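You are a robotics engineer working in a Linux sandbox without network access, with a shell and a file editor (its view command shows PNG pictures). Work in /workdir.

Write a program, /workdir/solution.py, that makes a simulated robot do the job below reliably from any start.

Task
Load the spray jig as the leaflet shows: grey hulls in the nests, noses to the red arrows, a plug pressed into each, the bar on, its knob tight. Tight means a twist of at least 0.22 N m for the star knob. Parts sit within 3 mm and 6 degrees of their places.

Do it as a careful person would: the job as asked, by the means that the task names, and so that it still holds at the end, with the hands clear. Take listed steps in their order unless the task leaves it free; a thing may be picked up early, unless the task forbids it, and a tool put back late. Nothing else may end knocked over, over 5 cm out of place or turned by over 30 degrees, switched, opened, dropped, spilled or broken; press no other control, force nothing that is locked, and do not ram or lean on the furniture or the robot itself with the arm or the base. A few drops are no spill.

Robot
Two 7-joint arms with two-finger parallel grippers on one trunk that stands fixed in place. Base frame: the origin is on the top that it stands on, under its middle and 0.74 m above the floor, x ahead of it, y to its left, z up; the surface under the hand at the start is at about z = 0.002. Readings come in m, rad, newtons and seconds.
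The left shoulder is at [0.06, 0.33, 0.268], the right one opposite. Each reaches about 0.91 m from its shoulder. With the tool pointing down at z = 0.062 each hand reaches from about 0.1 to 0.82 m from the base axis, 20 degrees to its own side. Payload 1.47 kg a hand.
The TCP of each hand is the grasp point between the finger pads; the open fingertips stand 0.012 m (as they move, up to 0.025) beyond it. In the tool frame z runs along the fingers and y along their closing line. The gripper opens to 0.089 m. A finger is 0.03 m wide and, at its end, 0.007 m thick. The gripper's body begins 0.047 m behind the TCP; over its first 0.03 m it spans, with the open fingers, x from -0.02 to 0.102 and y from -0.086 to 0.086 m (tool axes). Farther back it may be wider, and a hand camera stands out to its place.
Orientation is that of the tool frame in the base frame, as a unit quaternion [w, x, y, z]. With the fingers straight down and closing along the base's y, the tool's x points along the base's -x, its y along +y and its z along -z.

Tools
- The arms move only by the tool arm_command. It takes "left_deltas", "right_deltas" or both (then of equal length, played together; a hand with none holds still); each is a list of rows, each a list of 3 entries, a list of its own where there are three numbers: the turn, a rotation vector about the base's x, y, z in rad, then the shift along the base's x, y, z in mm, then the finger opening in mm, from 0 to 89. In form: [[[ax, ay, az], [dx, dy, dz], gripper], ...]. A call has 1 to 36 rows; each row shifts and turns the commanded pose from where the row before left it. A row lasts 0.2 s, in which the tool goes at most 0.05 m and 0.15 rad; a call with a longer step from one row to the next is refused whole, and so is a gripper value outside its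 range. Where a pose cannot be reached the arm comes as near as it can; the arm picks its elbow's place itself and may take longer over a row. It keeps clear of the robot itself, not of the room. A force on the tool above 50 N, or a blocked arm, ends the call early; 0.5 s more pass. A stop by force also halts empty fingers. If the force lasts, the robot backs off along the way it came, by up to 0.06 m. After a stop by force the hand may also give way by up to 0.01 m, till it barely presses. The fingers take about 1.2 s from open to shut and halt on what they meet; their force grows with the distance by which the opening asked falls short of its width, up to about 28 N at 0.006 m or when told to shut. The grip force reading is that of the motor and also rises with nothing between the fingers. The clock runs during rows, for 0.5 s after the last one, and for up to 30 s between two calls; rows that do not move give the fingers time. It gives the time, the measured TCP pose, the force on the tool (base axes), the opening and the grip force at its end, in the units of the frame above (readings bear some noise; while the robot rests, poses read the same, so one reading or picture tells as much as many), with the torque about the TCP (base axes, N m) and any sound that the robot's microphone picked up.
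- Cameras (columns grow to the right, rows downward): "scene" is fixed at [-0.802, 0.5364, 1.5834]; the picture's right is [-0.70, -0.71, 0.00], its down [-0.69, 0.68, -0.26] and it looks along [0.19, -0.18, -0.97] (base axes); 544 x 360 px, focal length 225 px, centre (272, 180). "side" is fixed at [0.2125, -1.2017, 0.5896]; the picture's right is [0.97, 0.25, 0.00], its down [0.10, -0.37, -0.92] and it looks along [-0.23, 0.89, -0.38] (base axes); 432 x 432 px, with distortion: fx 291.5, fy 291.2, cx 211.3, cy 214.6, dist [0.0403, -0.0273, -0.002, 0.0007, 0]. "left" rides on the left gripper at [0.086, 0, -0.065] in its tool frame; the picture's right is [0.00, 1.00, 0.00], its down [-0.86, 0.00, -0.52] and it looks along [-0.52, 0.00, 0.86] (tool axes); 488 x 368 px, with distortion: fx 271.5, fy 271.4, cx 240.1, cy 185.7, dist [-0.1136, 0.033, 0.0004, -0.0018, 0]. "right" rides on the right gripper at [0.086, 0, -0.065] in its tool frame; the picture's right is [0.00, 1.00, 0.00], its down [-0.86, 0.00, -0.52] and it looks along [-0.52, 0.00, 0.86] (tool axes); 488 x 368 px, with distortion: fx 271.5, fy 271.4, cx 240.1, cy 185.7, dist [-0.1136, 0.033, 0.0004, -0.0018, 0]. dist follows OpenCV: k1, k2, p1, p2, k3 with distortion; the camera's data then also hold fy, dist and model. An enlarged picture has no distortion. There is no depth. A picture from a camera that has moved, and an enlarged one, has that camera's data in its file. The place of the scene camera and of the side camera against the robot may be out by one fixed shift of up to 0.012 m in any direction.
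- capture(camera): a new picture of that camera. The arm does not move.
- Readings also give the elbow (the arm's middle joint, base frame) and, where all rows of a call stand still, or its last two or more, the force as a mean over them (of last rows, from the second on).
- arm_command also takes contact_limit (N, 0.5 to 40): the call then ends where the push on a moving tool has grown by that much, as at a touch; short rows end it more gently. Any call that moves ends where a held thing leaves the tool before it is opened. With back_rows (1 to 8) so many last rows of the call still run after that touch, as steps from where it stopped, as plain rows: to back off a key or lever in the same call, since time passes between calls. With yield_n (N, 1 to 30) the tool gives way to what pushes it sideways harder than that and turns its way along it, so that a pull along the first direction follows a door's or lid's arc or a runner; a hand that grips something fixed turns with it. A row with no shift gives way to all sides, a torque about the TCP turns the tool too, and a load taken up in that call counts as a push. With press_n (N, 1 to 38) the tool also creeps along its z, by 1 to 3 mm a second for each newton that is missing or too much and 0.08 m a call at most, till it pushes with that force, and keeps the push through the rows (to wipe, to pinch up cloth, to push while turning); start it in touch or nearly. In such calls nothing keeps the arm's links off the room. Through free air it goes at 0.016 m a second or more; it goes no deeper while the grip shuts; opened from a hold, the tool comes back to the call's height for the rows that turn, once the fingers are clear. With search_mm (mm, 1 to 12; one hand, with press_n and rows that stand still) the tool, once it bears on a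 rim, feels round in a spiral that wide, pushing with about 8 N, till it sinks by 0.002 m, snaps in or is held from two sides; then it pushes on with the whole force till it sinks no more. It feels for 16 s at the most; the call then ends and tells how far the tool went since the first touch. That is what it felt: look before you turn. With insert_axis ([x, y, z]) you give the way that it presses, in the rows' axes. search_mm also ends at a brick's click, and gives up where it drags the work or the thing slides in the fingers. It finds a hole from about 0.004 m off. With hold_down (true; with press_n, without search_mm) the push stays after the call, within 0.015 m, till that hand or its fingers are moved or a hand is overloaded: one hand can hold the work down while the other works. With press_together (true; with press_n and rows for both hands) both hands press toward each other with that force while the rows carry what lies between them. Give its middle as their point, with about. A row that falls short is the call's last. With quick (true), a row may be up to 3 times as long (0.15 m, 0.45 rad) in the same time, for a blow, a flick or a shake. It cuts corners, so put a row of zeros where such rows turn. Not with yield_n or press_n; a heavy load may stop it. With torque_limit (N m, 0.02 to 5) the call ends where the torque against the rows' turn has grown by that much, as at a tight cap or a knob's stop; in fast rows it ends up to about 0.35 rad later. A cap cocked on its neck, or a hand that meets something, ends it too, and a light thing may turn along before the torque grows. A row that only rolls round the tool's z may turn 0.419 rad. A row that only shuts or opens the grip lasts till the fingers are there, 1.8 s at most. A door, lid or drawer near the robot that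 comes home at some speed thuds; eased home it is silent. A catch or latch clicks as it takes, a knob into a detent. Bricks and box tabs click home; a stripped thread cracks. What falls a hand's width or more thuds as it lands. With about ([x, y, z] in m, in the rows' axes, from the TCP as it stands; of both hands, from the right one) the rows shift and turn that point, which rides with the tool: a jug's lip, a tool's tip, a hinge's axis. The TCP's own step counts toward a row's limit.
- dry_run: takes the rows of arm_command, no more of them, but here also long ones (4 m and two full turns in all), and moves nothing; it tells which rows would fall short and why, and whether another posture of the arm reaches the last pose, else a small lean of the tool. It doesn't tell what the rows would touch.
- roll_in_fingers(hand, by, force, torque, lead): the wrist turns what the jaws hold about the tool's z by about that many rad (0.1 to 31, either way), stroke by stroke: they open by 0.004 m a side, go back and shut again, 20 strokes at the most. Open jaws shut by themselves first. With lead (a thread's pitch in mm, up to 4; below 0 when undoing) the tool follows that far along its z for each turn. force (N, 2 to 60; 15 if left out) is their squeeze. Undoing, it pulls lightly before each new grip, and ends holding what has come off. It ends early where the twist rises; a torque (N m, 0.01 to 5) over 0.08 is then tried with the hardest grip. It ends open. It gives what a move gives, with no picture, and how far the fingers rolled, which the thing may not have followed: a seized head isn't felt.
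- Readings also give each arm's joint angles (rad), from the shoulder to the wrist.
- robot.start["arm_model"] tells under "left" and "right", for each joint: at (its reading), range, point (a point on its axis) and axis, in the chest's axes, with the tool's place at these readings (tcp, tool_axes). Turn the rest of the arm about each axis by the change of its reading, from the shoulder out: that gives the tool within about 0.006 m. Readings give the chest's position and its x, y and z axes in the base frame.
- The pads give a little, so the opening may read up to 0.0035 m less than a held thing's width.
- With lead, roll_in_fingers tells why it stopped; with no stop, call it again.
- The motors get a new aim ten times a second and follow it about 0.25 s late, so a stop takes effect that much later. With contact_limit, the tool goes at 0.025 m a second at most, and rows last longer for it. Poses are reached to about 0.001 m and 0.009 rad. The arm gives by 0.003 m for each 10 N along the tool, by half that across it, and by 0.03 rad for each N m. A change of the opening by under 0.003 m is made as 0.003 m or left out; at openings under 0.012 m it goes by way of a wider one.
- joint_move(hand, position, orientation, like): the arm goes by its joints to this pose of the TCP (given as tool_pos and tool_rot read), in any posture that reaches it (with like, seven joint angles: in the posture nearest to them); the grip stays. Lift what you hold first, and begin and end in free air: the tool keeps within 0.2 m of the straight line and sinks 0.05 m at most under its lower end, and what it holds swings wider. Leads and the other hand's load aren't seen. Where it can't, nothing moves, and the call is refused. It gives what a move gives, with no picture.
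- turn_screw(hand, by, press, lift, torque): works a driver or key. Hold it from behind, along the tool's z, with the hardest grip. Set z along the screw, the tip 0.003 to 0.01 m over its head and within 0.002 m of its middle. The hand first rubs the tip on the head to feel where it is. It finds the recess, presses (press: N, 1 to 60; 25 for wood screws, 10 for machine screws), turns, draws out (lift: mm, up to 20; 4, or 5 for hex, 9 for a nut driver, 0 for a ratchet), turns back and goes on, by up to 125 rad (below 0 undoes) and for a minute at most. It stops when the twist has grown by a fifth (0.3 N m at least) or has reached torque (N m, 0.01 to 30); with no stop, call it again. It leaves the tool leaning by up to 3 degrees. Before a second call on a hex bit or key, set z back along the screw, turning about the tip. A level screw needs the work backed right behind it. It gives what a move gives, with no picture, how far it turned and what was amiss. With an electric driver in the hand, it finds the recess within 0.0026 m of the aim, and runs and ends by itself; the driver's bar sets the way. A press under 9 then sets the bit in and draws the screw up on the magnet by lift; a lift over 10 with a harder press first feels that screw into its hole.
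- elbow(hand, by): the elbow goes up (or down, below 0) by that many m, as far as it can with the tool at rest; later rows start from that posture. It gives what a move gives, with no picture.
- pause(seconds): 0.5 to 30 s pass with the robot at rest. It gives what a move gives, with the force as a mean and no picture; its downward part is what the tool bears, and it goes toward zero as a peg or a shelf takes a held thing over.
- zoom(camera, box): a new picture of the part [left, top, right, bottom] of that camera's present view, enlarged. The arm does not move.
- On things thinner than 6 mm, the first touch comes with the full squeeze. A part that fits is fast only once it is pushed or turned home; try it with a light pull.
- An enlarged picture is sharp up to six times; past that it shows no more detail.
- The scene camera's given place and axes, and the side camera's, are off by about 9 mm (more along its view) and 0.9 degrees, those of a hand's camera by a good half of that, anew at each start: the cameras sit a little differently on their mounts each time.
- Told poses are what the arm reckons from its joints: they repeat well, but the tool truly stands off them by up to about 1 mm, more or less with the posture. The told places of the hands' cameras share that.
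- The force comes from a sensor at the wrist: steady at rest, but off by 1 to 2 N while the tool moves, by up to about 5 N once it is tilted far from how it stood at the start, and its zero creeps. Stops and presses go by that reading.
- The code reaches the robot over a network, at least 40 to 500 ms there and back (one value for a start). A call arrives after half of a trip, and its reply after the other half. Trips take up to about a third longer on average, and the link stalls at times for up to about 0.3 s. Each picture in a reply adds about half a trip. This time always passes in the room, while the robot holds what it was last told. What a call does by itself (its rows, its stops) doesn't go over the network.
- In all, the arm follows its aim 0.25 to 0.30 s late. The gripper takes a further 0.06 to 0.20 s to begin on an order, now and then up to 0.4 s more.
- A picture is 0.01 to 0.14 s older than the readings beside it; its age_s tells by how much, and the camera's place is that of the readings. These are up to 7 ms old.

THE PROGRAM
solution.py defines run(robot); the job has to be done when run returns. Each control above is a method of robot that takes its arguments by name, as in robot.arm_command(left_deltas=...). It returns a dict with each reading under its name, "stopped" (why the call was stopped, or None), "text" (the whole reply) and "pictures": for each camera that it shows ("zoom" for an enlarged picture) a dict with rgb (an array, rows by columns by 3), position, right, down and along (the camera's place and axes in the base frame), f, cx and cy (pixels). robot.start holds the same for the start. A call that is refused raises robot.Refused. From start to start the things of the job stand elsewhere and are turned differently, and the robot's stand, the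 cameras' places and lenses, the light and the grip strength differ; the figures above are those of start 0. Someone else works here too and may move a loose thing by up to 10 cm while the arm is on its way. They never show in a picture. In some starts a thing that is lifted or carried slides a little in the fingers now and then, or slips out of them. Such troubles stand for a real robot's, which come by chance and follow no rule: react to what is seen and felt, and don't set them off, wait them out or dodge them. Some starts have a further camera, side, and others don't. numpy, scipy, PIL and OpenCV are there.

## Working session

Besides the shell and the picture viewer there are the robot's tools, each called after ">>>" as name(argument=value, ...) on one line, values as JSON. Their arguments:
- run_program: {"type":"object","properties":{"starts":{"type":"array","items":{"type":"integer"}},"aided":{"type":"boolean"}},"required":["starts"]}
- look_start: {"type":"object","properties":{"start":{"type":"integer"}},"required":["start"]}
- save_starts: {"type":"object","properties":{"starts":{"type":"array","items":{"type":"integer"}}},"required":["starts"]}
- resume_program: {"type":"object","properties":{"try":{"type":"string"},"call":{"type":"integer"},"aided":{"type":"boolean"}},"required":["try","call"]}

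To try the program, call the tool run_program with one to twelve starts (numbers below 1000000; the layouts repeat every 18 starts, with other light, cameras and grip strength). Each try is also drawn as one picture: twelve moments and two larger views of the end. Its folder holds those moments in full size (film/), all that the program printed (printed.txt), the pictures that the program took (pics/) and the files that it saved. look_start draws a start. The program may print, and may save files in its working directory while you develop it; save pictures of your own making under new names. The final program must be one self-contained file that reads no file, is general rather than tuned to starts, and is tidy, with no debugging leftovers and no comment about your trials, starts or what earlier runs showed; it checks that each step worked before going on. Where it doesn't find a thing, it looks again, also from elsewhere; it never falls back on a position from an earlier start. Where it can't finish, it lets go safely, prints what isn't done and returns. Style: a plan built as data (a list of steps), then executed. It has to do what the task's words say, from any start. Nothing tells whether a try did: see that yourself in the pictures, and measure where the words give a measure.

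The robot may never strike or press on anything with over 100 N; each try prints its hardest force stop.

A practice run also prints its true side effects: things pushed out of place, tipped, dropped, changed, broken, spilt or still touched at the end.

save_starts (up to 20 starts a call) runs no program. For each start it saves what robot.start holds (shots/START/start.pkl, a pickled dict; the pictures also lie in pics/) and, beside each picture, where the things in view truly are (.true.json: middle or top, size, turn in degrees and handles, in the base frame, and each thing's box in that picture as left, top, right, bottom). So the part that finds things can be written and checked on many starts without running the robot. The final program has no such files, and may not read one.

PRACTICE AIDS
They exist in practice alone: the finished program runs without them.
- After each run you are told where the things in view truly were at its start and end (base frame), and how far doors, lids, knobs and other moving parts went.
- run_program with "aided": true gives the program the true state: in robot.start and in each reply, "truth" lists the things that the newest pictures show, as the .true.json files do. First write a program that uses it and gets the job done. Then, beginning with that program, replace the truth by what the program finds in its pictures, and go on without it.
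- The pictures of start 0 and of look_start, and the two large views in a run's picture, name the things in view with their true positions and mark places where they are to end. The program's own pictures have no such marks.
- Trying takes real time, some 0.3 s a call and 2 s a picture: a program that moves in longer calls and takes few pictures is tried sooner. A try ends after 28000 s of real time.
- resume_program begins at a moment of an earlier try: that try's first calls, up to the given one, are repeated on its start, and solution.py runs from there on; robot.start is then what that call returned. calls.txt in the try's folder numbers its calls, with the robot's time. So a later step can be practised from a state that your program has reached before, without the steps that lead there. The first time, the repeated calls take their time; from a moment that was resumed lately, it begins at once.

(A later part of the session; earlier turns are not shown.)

View /workdir/runs/027_start19/film.png

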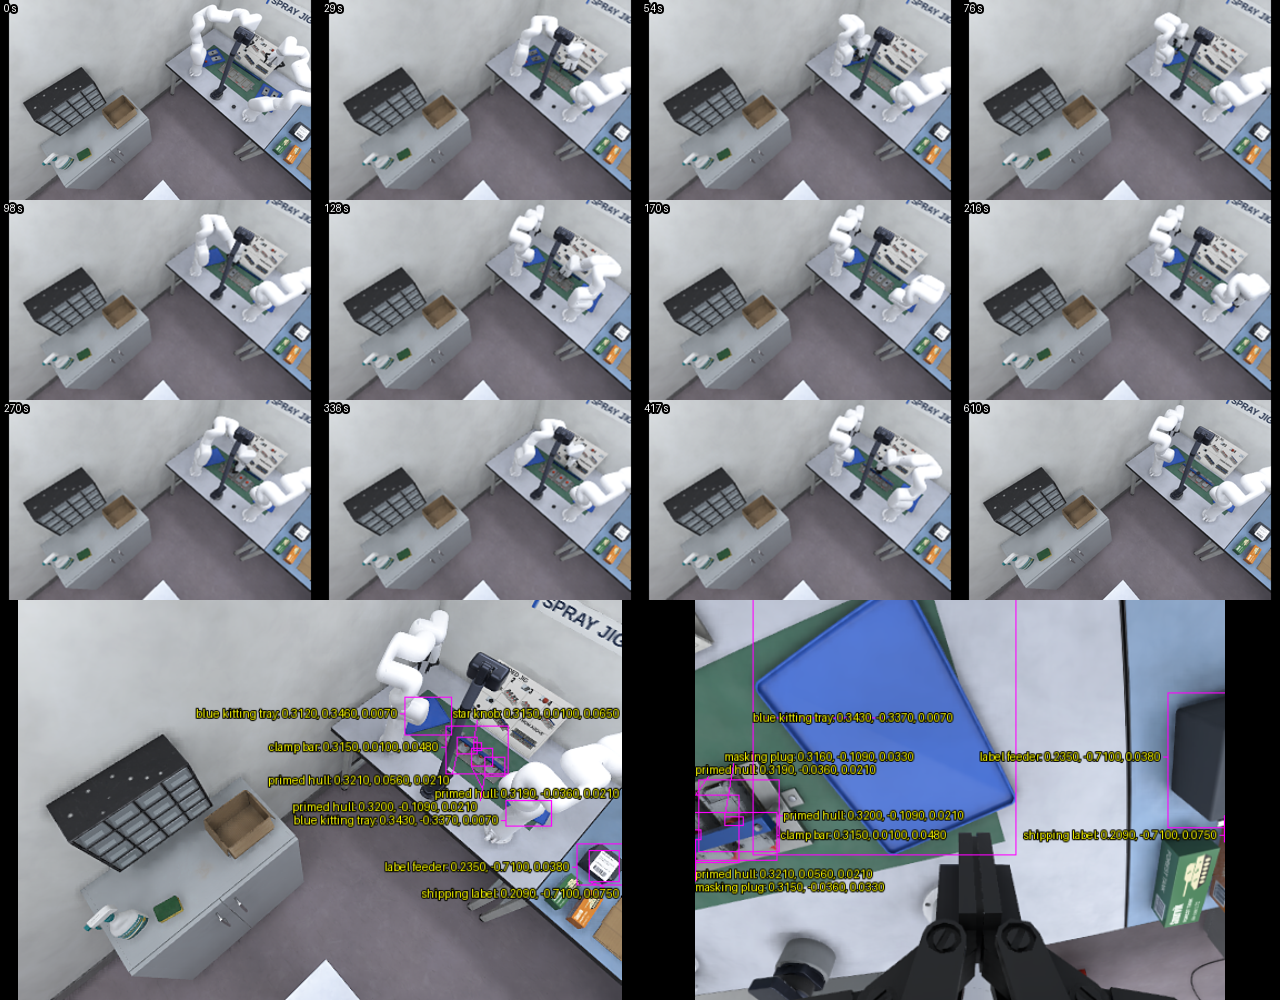

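```bash
cd /workdir && ./L 027 1 75; cat x_drop.py
```

```text
 #1 4s l swing<travel<park<use [350.5 380.5 249.7] [-170.1 -0.1 -0. ] F[-0.1, -0.3, 0.0] w88.7 
 #2 7s r swing<travel<look_at<overlook [271.1 3.8 285.8] [-122.4 22.8 -0.1] F[0.3, -0.4, 0.1] w88.7 
 #3 pic0 r look<look_at<overlook<find_jig 
 #4 11s r swing<travel<look_at<learn_jig [239.5 103.1 161.7] [153.4 14.7 0.2] F[0.4, -0.3, -0.2] w88.7 
 #5 pic1 r look<look_at<learn_jig 
 #6 15s r swing<travel<look_at<learn_jig [265.9 1. 129.1] [-121.7 0.2 -0. ] F[-0.3, 0.1, -0.2] w88.7 
 #7 pic2 r look<look_at<learn_jig 
 #8 19s r swing<travel<look_at<learn_jig [296.5 -92.3 162.1] [-39.4 15.1 -0. ] F[0.0, -0.4, 0.0] w88.7 
 #9 pic3 r look<look_at<learn_jig 
 CAL [84.1 -7.4 -68.8] [2. -2.1 3. ] [314.6 10.0 -0.3] yaw -179.9 res [0.2 0.1 0. 0.2 0.1 0. 0. 0. 0.2 0. 0.1 0.1 0.1 0.2]
done: jig located with the right camera
 #10 23s r swing<travel<park<use [349.7 -420.5 250.5] [162.8 0.2 -0.1] F[0.1, 0.1, -0.2] w88.7 
 #11 25s l swing<travel<look_at<overlook [280.1 51.3 287. ] [128.5 22.9 -0. ] F[0.0, 0.2, -0.3] w88.7 
 #12 pic4 l look<look_at<overlook<find_jig 
 #13 29s l swing<travel<look_at<learn_jig [290. -45.2 163.8] [27.4 15. 0.1] F[0.1, -0.1, 0.2] w88.7 
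 #14 pic5 l look<look_at<learn_jig 
 #15 33s l swing<travel<look_at<learn_jig [255.8 26.2 129.7] [123.1 -0.1 0.1] F[-0.1, -0.2, 0.0] w88.7 
 #16 pic6 l look<look_at<learn_jig 
 #17 37s l swing<travel<look_at<learn_jig [235.7 76.9 163.4] [-139.1 15. -0.2] F[-0.6, 0.0, -0.2] w88.7 
 #18 pic7 l look<look_at<learn_jig 
 CAL [95.8 0.7 -71.9] [8.8 4.4 -0.4] [315.0 10.7 -0.1] yaw -179.9 res [0.3 0.1 0.1 0. 0.1 0.2 0.1 0.3 0.2 0.1 0.2 0.1 0.2 0.3]
done: jig located with the left camera
 #19 40s l swing<travel<look_at<overlook [309.6 306.1 236. ] [-113.7 22.9 0.2] F[-0.5, -0.2, -0.2] w88.7 
 #20 pic8 l look<look_at<overlook<search 
 sight hull [333.7 293.3 4.0] yaw 153.8 agree 0.85 | true [0.338, 0.291, 0.017] yaw -116.0 tilt 0 err [-0.7 0.5 -2.2]
 sight hull [365.6 368.6 4.3] yaw 159.1 agree 0.91 | true [0.37, 0.366, 0.017] yaw -111.0 tilt 0 err [-0.6 1.2 -2. ]
 sight plug [224.7 338.2 3.0] yaw 0.0 agree 0.92 | true [0.227, 0.338, 0.015] yaw -113.0 tilt 0 err [-2.3 0.2 -3. ]
 sight plug [257.6 414.9 2.9] yaw 0.0 agree 1.00 | true [0.259, 0.413, 0.015] yaw -113.0 tilt 0 err [-1.4 1.9 -3.1]
 #21 42s l set_fingers<pick<load<nest_hull [309.8 306.1 236.1] [-113.6 23.1 0.1] F[-0.6, -0.1, 0.2] w66.1 
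 #22 46s l swing<travel<pick<load [355.9 282.1 97.1] [153.9 0. 0. ] F[-0.3, -0.1, 0.2] w66.1 
 #23 pic9 l look<pick<load<nest_hull 
 fit pick hull x1 [333.4 292.8 5.5] yaw 154.1 moved [-0.3 -0.5 1.5] agree [0.99] | true [0.338, 0.291, 0.017] yaw -116.0 tilt 0 err [-1. 0. -0.7]
 fit track hull x1 [333.6 292.7 5.9] yaw 154.1 moved [0.2 -0.1 0.3] agree [0.99] | true [0.338, 0.291, 0.017] yaw -116.0 tilt 0 err [-0.8 -0.1 -0.4]
 fit track hull x1 [333.6 292.7 5.9] yaw 154.1 moved [0.2 -0.1 0.3] agree [0.99] | true [0.338, 0.291, 0.017] yaw -116.0 tilt 0 err [-0.8 -0.1 -0.4]
 #24 48s l follow<pick<load<nest_hull [356.5 282. 56.9] [154. -0. -0.1] F[-0.1, -0.1, -0.1] w66.1 
 #25 pic10 l look<pick<load<nest_hull 
 fit track hull x1 [333.8 292.6 5.6] yaw 154.0 moved [0.2 -0. -0.3] agree [0.98] | true [0.338, 0.291, 0.017] yaw -116.0 tilt 0 err [-0.6 -0.1 -0.7]
 fit track hull x2 [333.4 292.8 5.4] yaw 154.1 moved [-0.2 0.1 -0.5] agree [0.99, 0.97] | true [0.338, 0.291, 0.017] yaw -116.0 tilt 0 err [-1. 0.1 -0.9]
 #26 51s l feel<pick<load<nest_hull [355.9 282.1 35.2] [154. 0. 0.] F[-0.2, 0.1, -0.1] w66.1 
 #27 pic11 l look<pick<load<nest_hull 
 fit track hull x1 [333.4 292.6 5.3] yaw 154.0 moved [-0. -0.2 -0.1] agree [0.99] | true [0.338, 0.291, 0.017] yaw -116.0 tilt 0 err [-1. -0.2 -1. ]
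 fit track hull x3 [333.3 292.8 5.2] yaw 154.1 moved [-0.1 -0. -0.1] agree [0.99, 0.98, 0.99] | true [0.338, 0.291, 0.017] yaw -116.0 tilt 0 err [-1.1 0. -1. ]
 #28 54s l set_fingers<pick<load<nest_hull [355.9 282.2 35.3] [154. 0. 0.] F[-0.2, -0.1, 0.3] w49.6 
 #29 56s l follow<pick<load<nest_hull [355.7 281.9 108.4] [154. -0. -0.1] F[-0.1, -0.2, -0.8] w49.6 
 #30 pic12 l look<regard<pick<load HELD hull [-20.8 0.1 18.4] tilt 0 dyaw 0
 fit regard hull x1 [333.1 292.8 78.4] yaw 154.2 up(0.1,-0.2,1.00) moved [-0.2 -0.1 0.1] agree [0.94] | true [0.337, 0.291, 0.09] yaw -116.0 tilt 0 err [-0.3 -0. -0.9]
 #31 59s l swing<travel<bring<insert [339.7 55.6 107.9] [180. 0. -0.2] F[-0.2, 0.1, -1.0] w49.6 
 #32 pic13 l look<regard<bring<insert HELD hull [-20.7 -0.3 17.9] tilt 0 dyaw 0
 fit regard hull x1 [314.9 55.5 78.0] yaw -179.8 up(-0.1,-0.2,1.00) moved [0.1 -0.2 0.2] agree [0.98] | true [0.319, 0.056, 0.09] yaw -90.0 tilt 0 err [-0.1 -0.5 -1.2]
 #33 61s l follow<touch_down<insert<load [339.8 57.3 47.8] [180. 0. -0.1] F[-0.1, 0.1, -0.5] w49.6 
 #34 64s l feel<touch_down<insert<load [340.2 56.6 39.2] [180. 0. -0.1] F[-0.2, -0.6, 0.7] w49.6 TOUCH 
 #35 pic14 l look<regard<touch_down<insert HELD hull [-20.2 0.6 18.2] tilt 0 dyaw 0
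 fit regard hull x1 [315.3 56.5 9.3] yaw -179.8 up(-0.0,-0.2,1.00) moved [0. -0.2 0.2] agree [0.99] | true [0.32, 0.056, 0.021] yaw -90.0 tilt 0 err [-0.7 0.5 -1. ]
 #36 66s l set_fingers<release<nest_hull [340.2 56.6 39.1] [180. 0. -0.1] F[-0.1, -0.1, -0.1] w61.2 
 #37 68s l follow<release<nest_hull [340.2 56.5 98.7] [180. 0. -0.1] F[-0.3, -0.2, 0.2] w61.2 
 #38 pic15 l look<nest_hull 
 fit nest_hull hull x1 [315.9 56.6 9.9] yaw -179.7 moved [0.9 -0.2 0. ] agree [0.99] | true [0.32, 0.056, 0.021] yaw -90.0 tilt 0 err [-0.1 0.6 -0.4]
done: hull in nest 2
 #39 70s l swing<travel<look_at<overlook [309.5 305.8 235.7] [-113.6 22.8 0. ] F[-0.5, 0.1, 0.3] w61.2 
 #40 pic16 l look<look_at<overlook<search 
 sight hull [365.8 368.8 4.3] yaw 158.4 agree 0.86 | true [0.37, 0.366, 0.017] yaw -111.0 tilt 0 err [-0.5 1.4 -2. ]
 sight plug [225.0 338.6 3.0] yaw 0.0 agree 1.00 | true [0.227, 0.338, 0.015] yaw -113.0 tilt 0 err [-2. 0.6 -3. ]
 sight plug [257.7 415.4 3.0] yaw 0.0 agree 1.00 | true [0.259, 0.413, 0.015] yaw -113.0 tilt 0 err [-1.3 2.4 -3. ]
 sight bar [453.8 -1.5 3.0] yaw -87.4 agree 0.94 | true [0.455, -0.004, 0.008] yaw -87.0 tilt 0 err [-1.2 2.5 1. ]
 #41 72s l set_fingers<pick<load<nest_hull [309.6 305.4 235.6] [-113.7 22.9 -0.2] F[-0.5, -0.1, 0.3] w65.3 
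 #42 76s l swing<travel<pick<load [389.2 359.7 97.8] [158.7 0. 0. ] F[-0.5, -0.1, 0.4] w65.3 
 #43 pic17 l look<pick<load<nest_hull 
 fit pick hull x1 [366.0 367.7 5.4] yaw 159.0 moved [0.2 -1.1 1.1] agree [0.99] | true [0.37, 0.366, 0.017] yaw -111.0 tilt 0 err [-0.3 0.3 -0.8]
 fit track hull x1 [366.1 367.6 5.7] yaw 159.0 moved [0.2 -0.1 0.3] agree [0.98] | true [0.37, 0.366, 0.017] yaw -111.0 tilt 0 err [-0.1 0.2 -0.5]
 fit track hull x1 [366.1 367.6 5.7] yaw 159.0 moved [0.2 -0.1 0.3] agree [0.98] | true [0.37, 0.366, 0.017] yaw -111.0 tilt 0 err [-0.1 0.2 -0.5]
 #44 78s l follow<pick<load<nest_hull [389.1 358.8 56.6] [158.8 0.1 -0.1] F[-0.4, -0.1, 0.1] w65.3 
 #45 pic18 l look<pick<load<nest_hull 
 fit track hull x1 [365.5 367.5 5.3] yaw 159.0 moved [-0.6 -0.1 -0.4] agree [0.99] | true [0.37, 0.366, 0.017] yaw -111.0 tilt 0 err [-0.7 0.1 -1. ]
 fit track hull x2 [366.0 367.5 5.7] yaw 159.0 moved [-0.1 -0.1 -0. ] agree [0.98, 0.98] | true [0.37, 0.366, 0.017] yaw -111.0 tilt 0 err [-0.3 0.1 -0.6]
 #46 81s l feel<pick<load<nest_hull [389.2 358.9 35.1] [158.8 0.1 -0. ] F[-0.3, -0.1, 0.0] w65.3 
def _run(robot):
    rng = np.random.default_rng(int(abs(robot.start["right_tool_pos"][0]) * 1e4 + np.asarray(robot.start["pictures"]["left"]["rgb"]).sum()) % 100000)
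    job = Job(robot)
    for n in ("right", "left"): job.learn_jig(n)
    def views(arm, shape, near):
        job.overlook(arm, near * (1, 1, 0), 0.34)
        c = [x for x in _ST["truth"] if x["name"].endswith(shape.name) and not any(apart(x["centre"], k) < 0.004 for k in known)]
        if not c: print("DROP", shape.name, "not seen"); return
        t = min(c, key=lambda x: apart(x["centre"], near))
        print("DROP", shape.name, "from", near.round(3), "to", t["centre"], "tilt", t.get("tilt"), "yaw", t["yaw"], "dist", round(apart(t["centre"], near), 3), "jig", carry(np.linalg.inv(job.jig), t["centre"]).round(3), "pic", len(_LOG))
        spot = np.array(t["centre"]); known.append(spot)
        for d, ang in ((0.2, [(0, 23), (0, 5)]), (0.2, [(50, -30), (30, -25), (60, -10)]), (0.2, [(-50, -30), (-30, -25), (-60, -10)])):
            try: job.look_at(arm, spot, d, ang)
            except Trouble as e: print("   noview", e)
        job.seated[shape, 10 + len(known)] = np.linalg.inv(job.jig) @ frame(spot - shape.middle)
    def drop(shape, seat, near, where, lean):
        try:
            arm = job.pick(shape, seat, carry(job.jig, near))
            start = arm.aim
            if where > 0:
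                tool = next(job.placings(arm, shape, arm.grip, arm.jig @ seat))
                goal = frame(start[:3, 3] + where * (tool - start)[:3, 3] * (1, 1, 0), tool[:3, :3])
                arm.travel([goal], job.blocks())
            arm.follow(arm.aloft(arm.aim @ frame(axes=turn(y=lean * DEG)), 0.07 if where else 0.05))
            at = carry(arm.tool @ arm.grip, shape.middle)
            arm.held = None; arm.set_fingers(arm.opening + 0.006)
            robot.pause(seconds=2)
            views(arm, shape, at)
        except Trouble as e:
            print("TROUBLE", e)
            try: job.recover(e)
            except Trouble: pass
        job.lost = None
    known = []
    mode = MODE
    if mode == "hull":
        for n, where in zip((1, 0, 2, 3), rng.permutation([0, 1, 0.6, 1])):
            drop(HULL, frame((0, NESTS[n], PLATE)), (-0.05, np.sign(NESTS[n]) * 0.35, 0), where, rng.uniform(-45, 45))
        drop(KNOB, frame((0, 0, 0.062)), (0.15, 0, 0), 0, rng.uniform(-15, 15))
    else:
        for n in (1, 0, 2, 3):
            for _ in range(3):
                try: job.nest_hull(NESTS[n]); break
                except Trouble as e: job.recover(e)
        for n, where in zip((2, 3, 1, 0), rng.permutation([0, 1, 0.8, 1])):
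            drop(PLUG, frame((0, NESTS[n], 0.0256)), (0.05, np.sign(NESTS[n]) * 0.35, 0), where, rng.uniform(-12, 12))
        drop(KNOB, frame((0, 0, 0.062)), (0.15, 0, 0), rng.choice([0.5, 1]), rng.uniform(-12, 12))
        drop(BAR, frame((0, 0, 0.043), turn(z=np.pi / 2)), (-0.13, 0, 0), rng.choice([0, 0.6, 1]), rng.uniform(-5, 5))
```

```bash
cd /workdir && n=$(wc -l < runs/027_start19/dev.txt); W=330 ./L 027 $((n-42)) $n | grep -v "fit "; cat runs/029_start28/dev.txt | cut -c1-250 | sed -E 's/ q\[[^]]*\] E\[[^]]*\]//' | tail -12; tail -30 runs/029_start28/solution.py
```

```text
 sight knob [384.0 -286.4 3.1] yaw 53.2 agree 0.52 | true [0.384, -0.287, 0.016] yaw -58.0 tilt 0 err [-0. 0.6 -2.4]
 #238 399s r set_fingers<pick<load<screw_knob [334.6 -300.8 249.3] [-172.5 22.9 -0. ] F[0.4, -0.4, 0.3] w50.5 
 #239 401s r swing<travel<pick<load [384.7 -286.9 99.8] [173.5 -0.2 0.1] F[0.2, -0.8, 0.6] w50.5 
 #240 pic83 r look<pick<load<screw_knob 
 #241 403s r follow<pick<load<screw_knob [383.1 -286.3 57.9] [-178.1 -0.1 -0.1] F[0.1, -0.7, 0.3] w50.5 
 #242 pic84 r look<pick<load<screw_knob 
 #243 406s r feel<pick<load<screw_knob [383.8 -286.1 38. ] [-177.7 0. -0.1] F[0.1, -0.5, 0.2] w50.5 
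 #244 pic85 r look<pick<load<screw_knob 
 #245 408s r set_fingers<pick<load<screw_knob [383.8 -286.1 38.1] [-177.7 0. -0.1] F[0.0, -0.7, 0.5] w31.9 
 #246 410s r follow<pick<load<screw_knob [383.4 -286.1 110.6] [-177.7 0. -0.1] F[0.1, -0.5, 0.1] w31.9 
 #247 pic86 r look<regard<pick<load HELD knob [0.6 -0. 22.6] tilt 0 dyaw 30
 #248 413s r swing<travel<bring<insert [313.7 10.8 109.7] [-130.6 0. -0.1] F[0.6, -0.8, 0.4] w31.9 
 #249 pic87 r look<regard<bring<insert HELD knob [-0.4 0.8 21.7] tilt 0 dyaw 30
 #250 415s r follow<touch_down<insert<load [314.7 9.1 100.9] [-130.6 -0. -0.3] F[0.5, -0.7, 0.1] w31.9 
 #251 417s r feel<touch_down<insert<load [315. 9.9 94.4] [-130.6 -0. -0.3] F[0.5, -0.3, 0.5] w31.9 TOUCH 
 #252 pic88 r look<regard<touch_down<insert HELD knob [0.1 0. 22.4] tilt 0 dyaw 30
 #253 483s r screw_knob [314.9 9.4 89.6] [79.5 0.7 0.1] F[0.9, -0.5, -0.3] w48.4 {'fingers rolled': 18.326, 'strokes': 7}
 #254 547s r screw_knob [315. 10.1 85.4] [79.1 0.3 -0. ] F[0.6, -0.8, -0.2] w48.4 {'fingers rolled': 15.708, 'strokes': 6}
 #255 583s r screw_knob [315. 10. 83.8] [-95.6 -0.6 -0.5] F[0.9, -0.6, 0.1] w48.4 the twist at the wrist rose to the torque asked for {'fingers rolled': 4.067, 'strokes': 4}
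 #256 596s r screw_knob [314.9 10. 83.7] [-97.5 -0.5 -0.3] F[0.3, -0.8, -0.2] w48.4 the twist at the wrist rose to the torque asked for {'fingers rolled': 0.017, 'strokes': 2}
 #257 597s r follow<screw_knob [315.2 9.9 101.2] [-97.5 -0.5 -0.3] F[0.2, -0.6, -0.6] w48.4 
 #258 pic89 r look<inspect<screw_knob 
 FILL knob 0.9427012278308322
 #259 600s r set_fingers<prod<screw_knob [315.1 9.9 100.9] [-97.5 -0.5 -0.3] F[0.7, -0.6, -0.5] w0.0 
 #260 601s r swing<travel<prod<screw_knob [315.1 10. 102.1] [-126.8 0. 0. ] F[0.8, -0.7, -0.4] w0.0 
 #261 603s r follow<prod<screw_knob [314.8 9.8 110.1] [-126.7 0. 0. ] F[0.8, -0.6, -0.2] w0.0 
 #262 606s r feel<prod<screw_knob [314.4 9.6 99.6] [-126.7 0. 0. ] F[0.4, -0.6, 0.1] w0.0 TOUCH 
 #263 608s r follow<prod<screw_knob [314.1 10.6 102. ] [-127.2 0. 0. ] F[0.3, -0.7, -0.3] w0.0 
 PROD -0.0003176650464639663 None
done: knob tight
 #264 610s r swing<travel<park<clear_hands [349.6 -419.5 250.4] [162.9 -0.2 -0.3] F[0.5, -0.7, -0.4] w0.0 
done: hands clear
 END real 587s cpu 15s robot 610s calls 264 pics 90
import numpy as np
def show(t,r): print(t,r['time_s'],r['left_tool_pos'],r['left_contact_force'],r['left_wrist_torque'],r['stopped'] and r['stopped'][:60],r.get('heard'))
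def run(robot):
    z=[[0,0,0],[0,0,0],0]
    show('touch',robot.arm_command(left_deltas=[[[0,0,0],[0,0,-2],0]]*8,contact_limit=3))
    show('press+yield',robot.arm_command(left_deltas=[z]*10,press_n=22,yield_n=1))
    show('rest',robot.arm_command(left_deltas=[z]*3))
    show('up',robot.arm_command(left_deltas=[[[0,0,0],[0,0,5],0]]*2+[z]*2))
    show('touch',robot.arm_command(left_deltas=[[[0,0,0],[0,0,-2],0]]*10,contact_limit=3))
    u=np.array([-0.53,0.85])
    for i in range(4):
        show('slant',robot.arm_command(left_deltas=[[[0,0,0],[*(u*0.25*3).round(2).tolist(),-3],0]]+[z]*2))
    show('up',robot.arm_command(left_deltas=[[[0,0,0],[0,0,5],0]]*6+[z]*2))cat: runs/029_start28/dev.txt: No such file or directory
```

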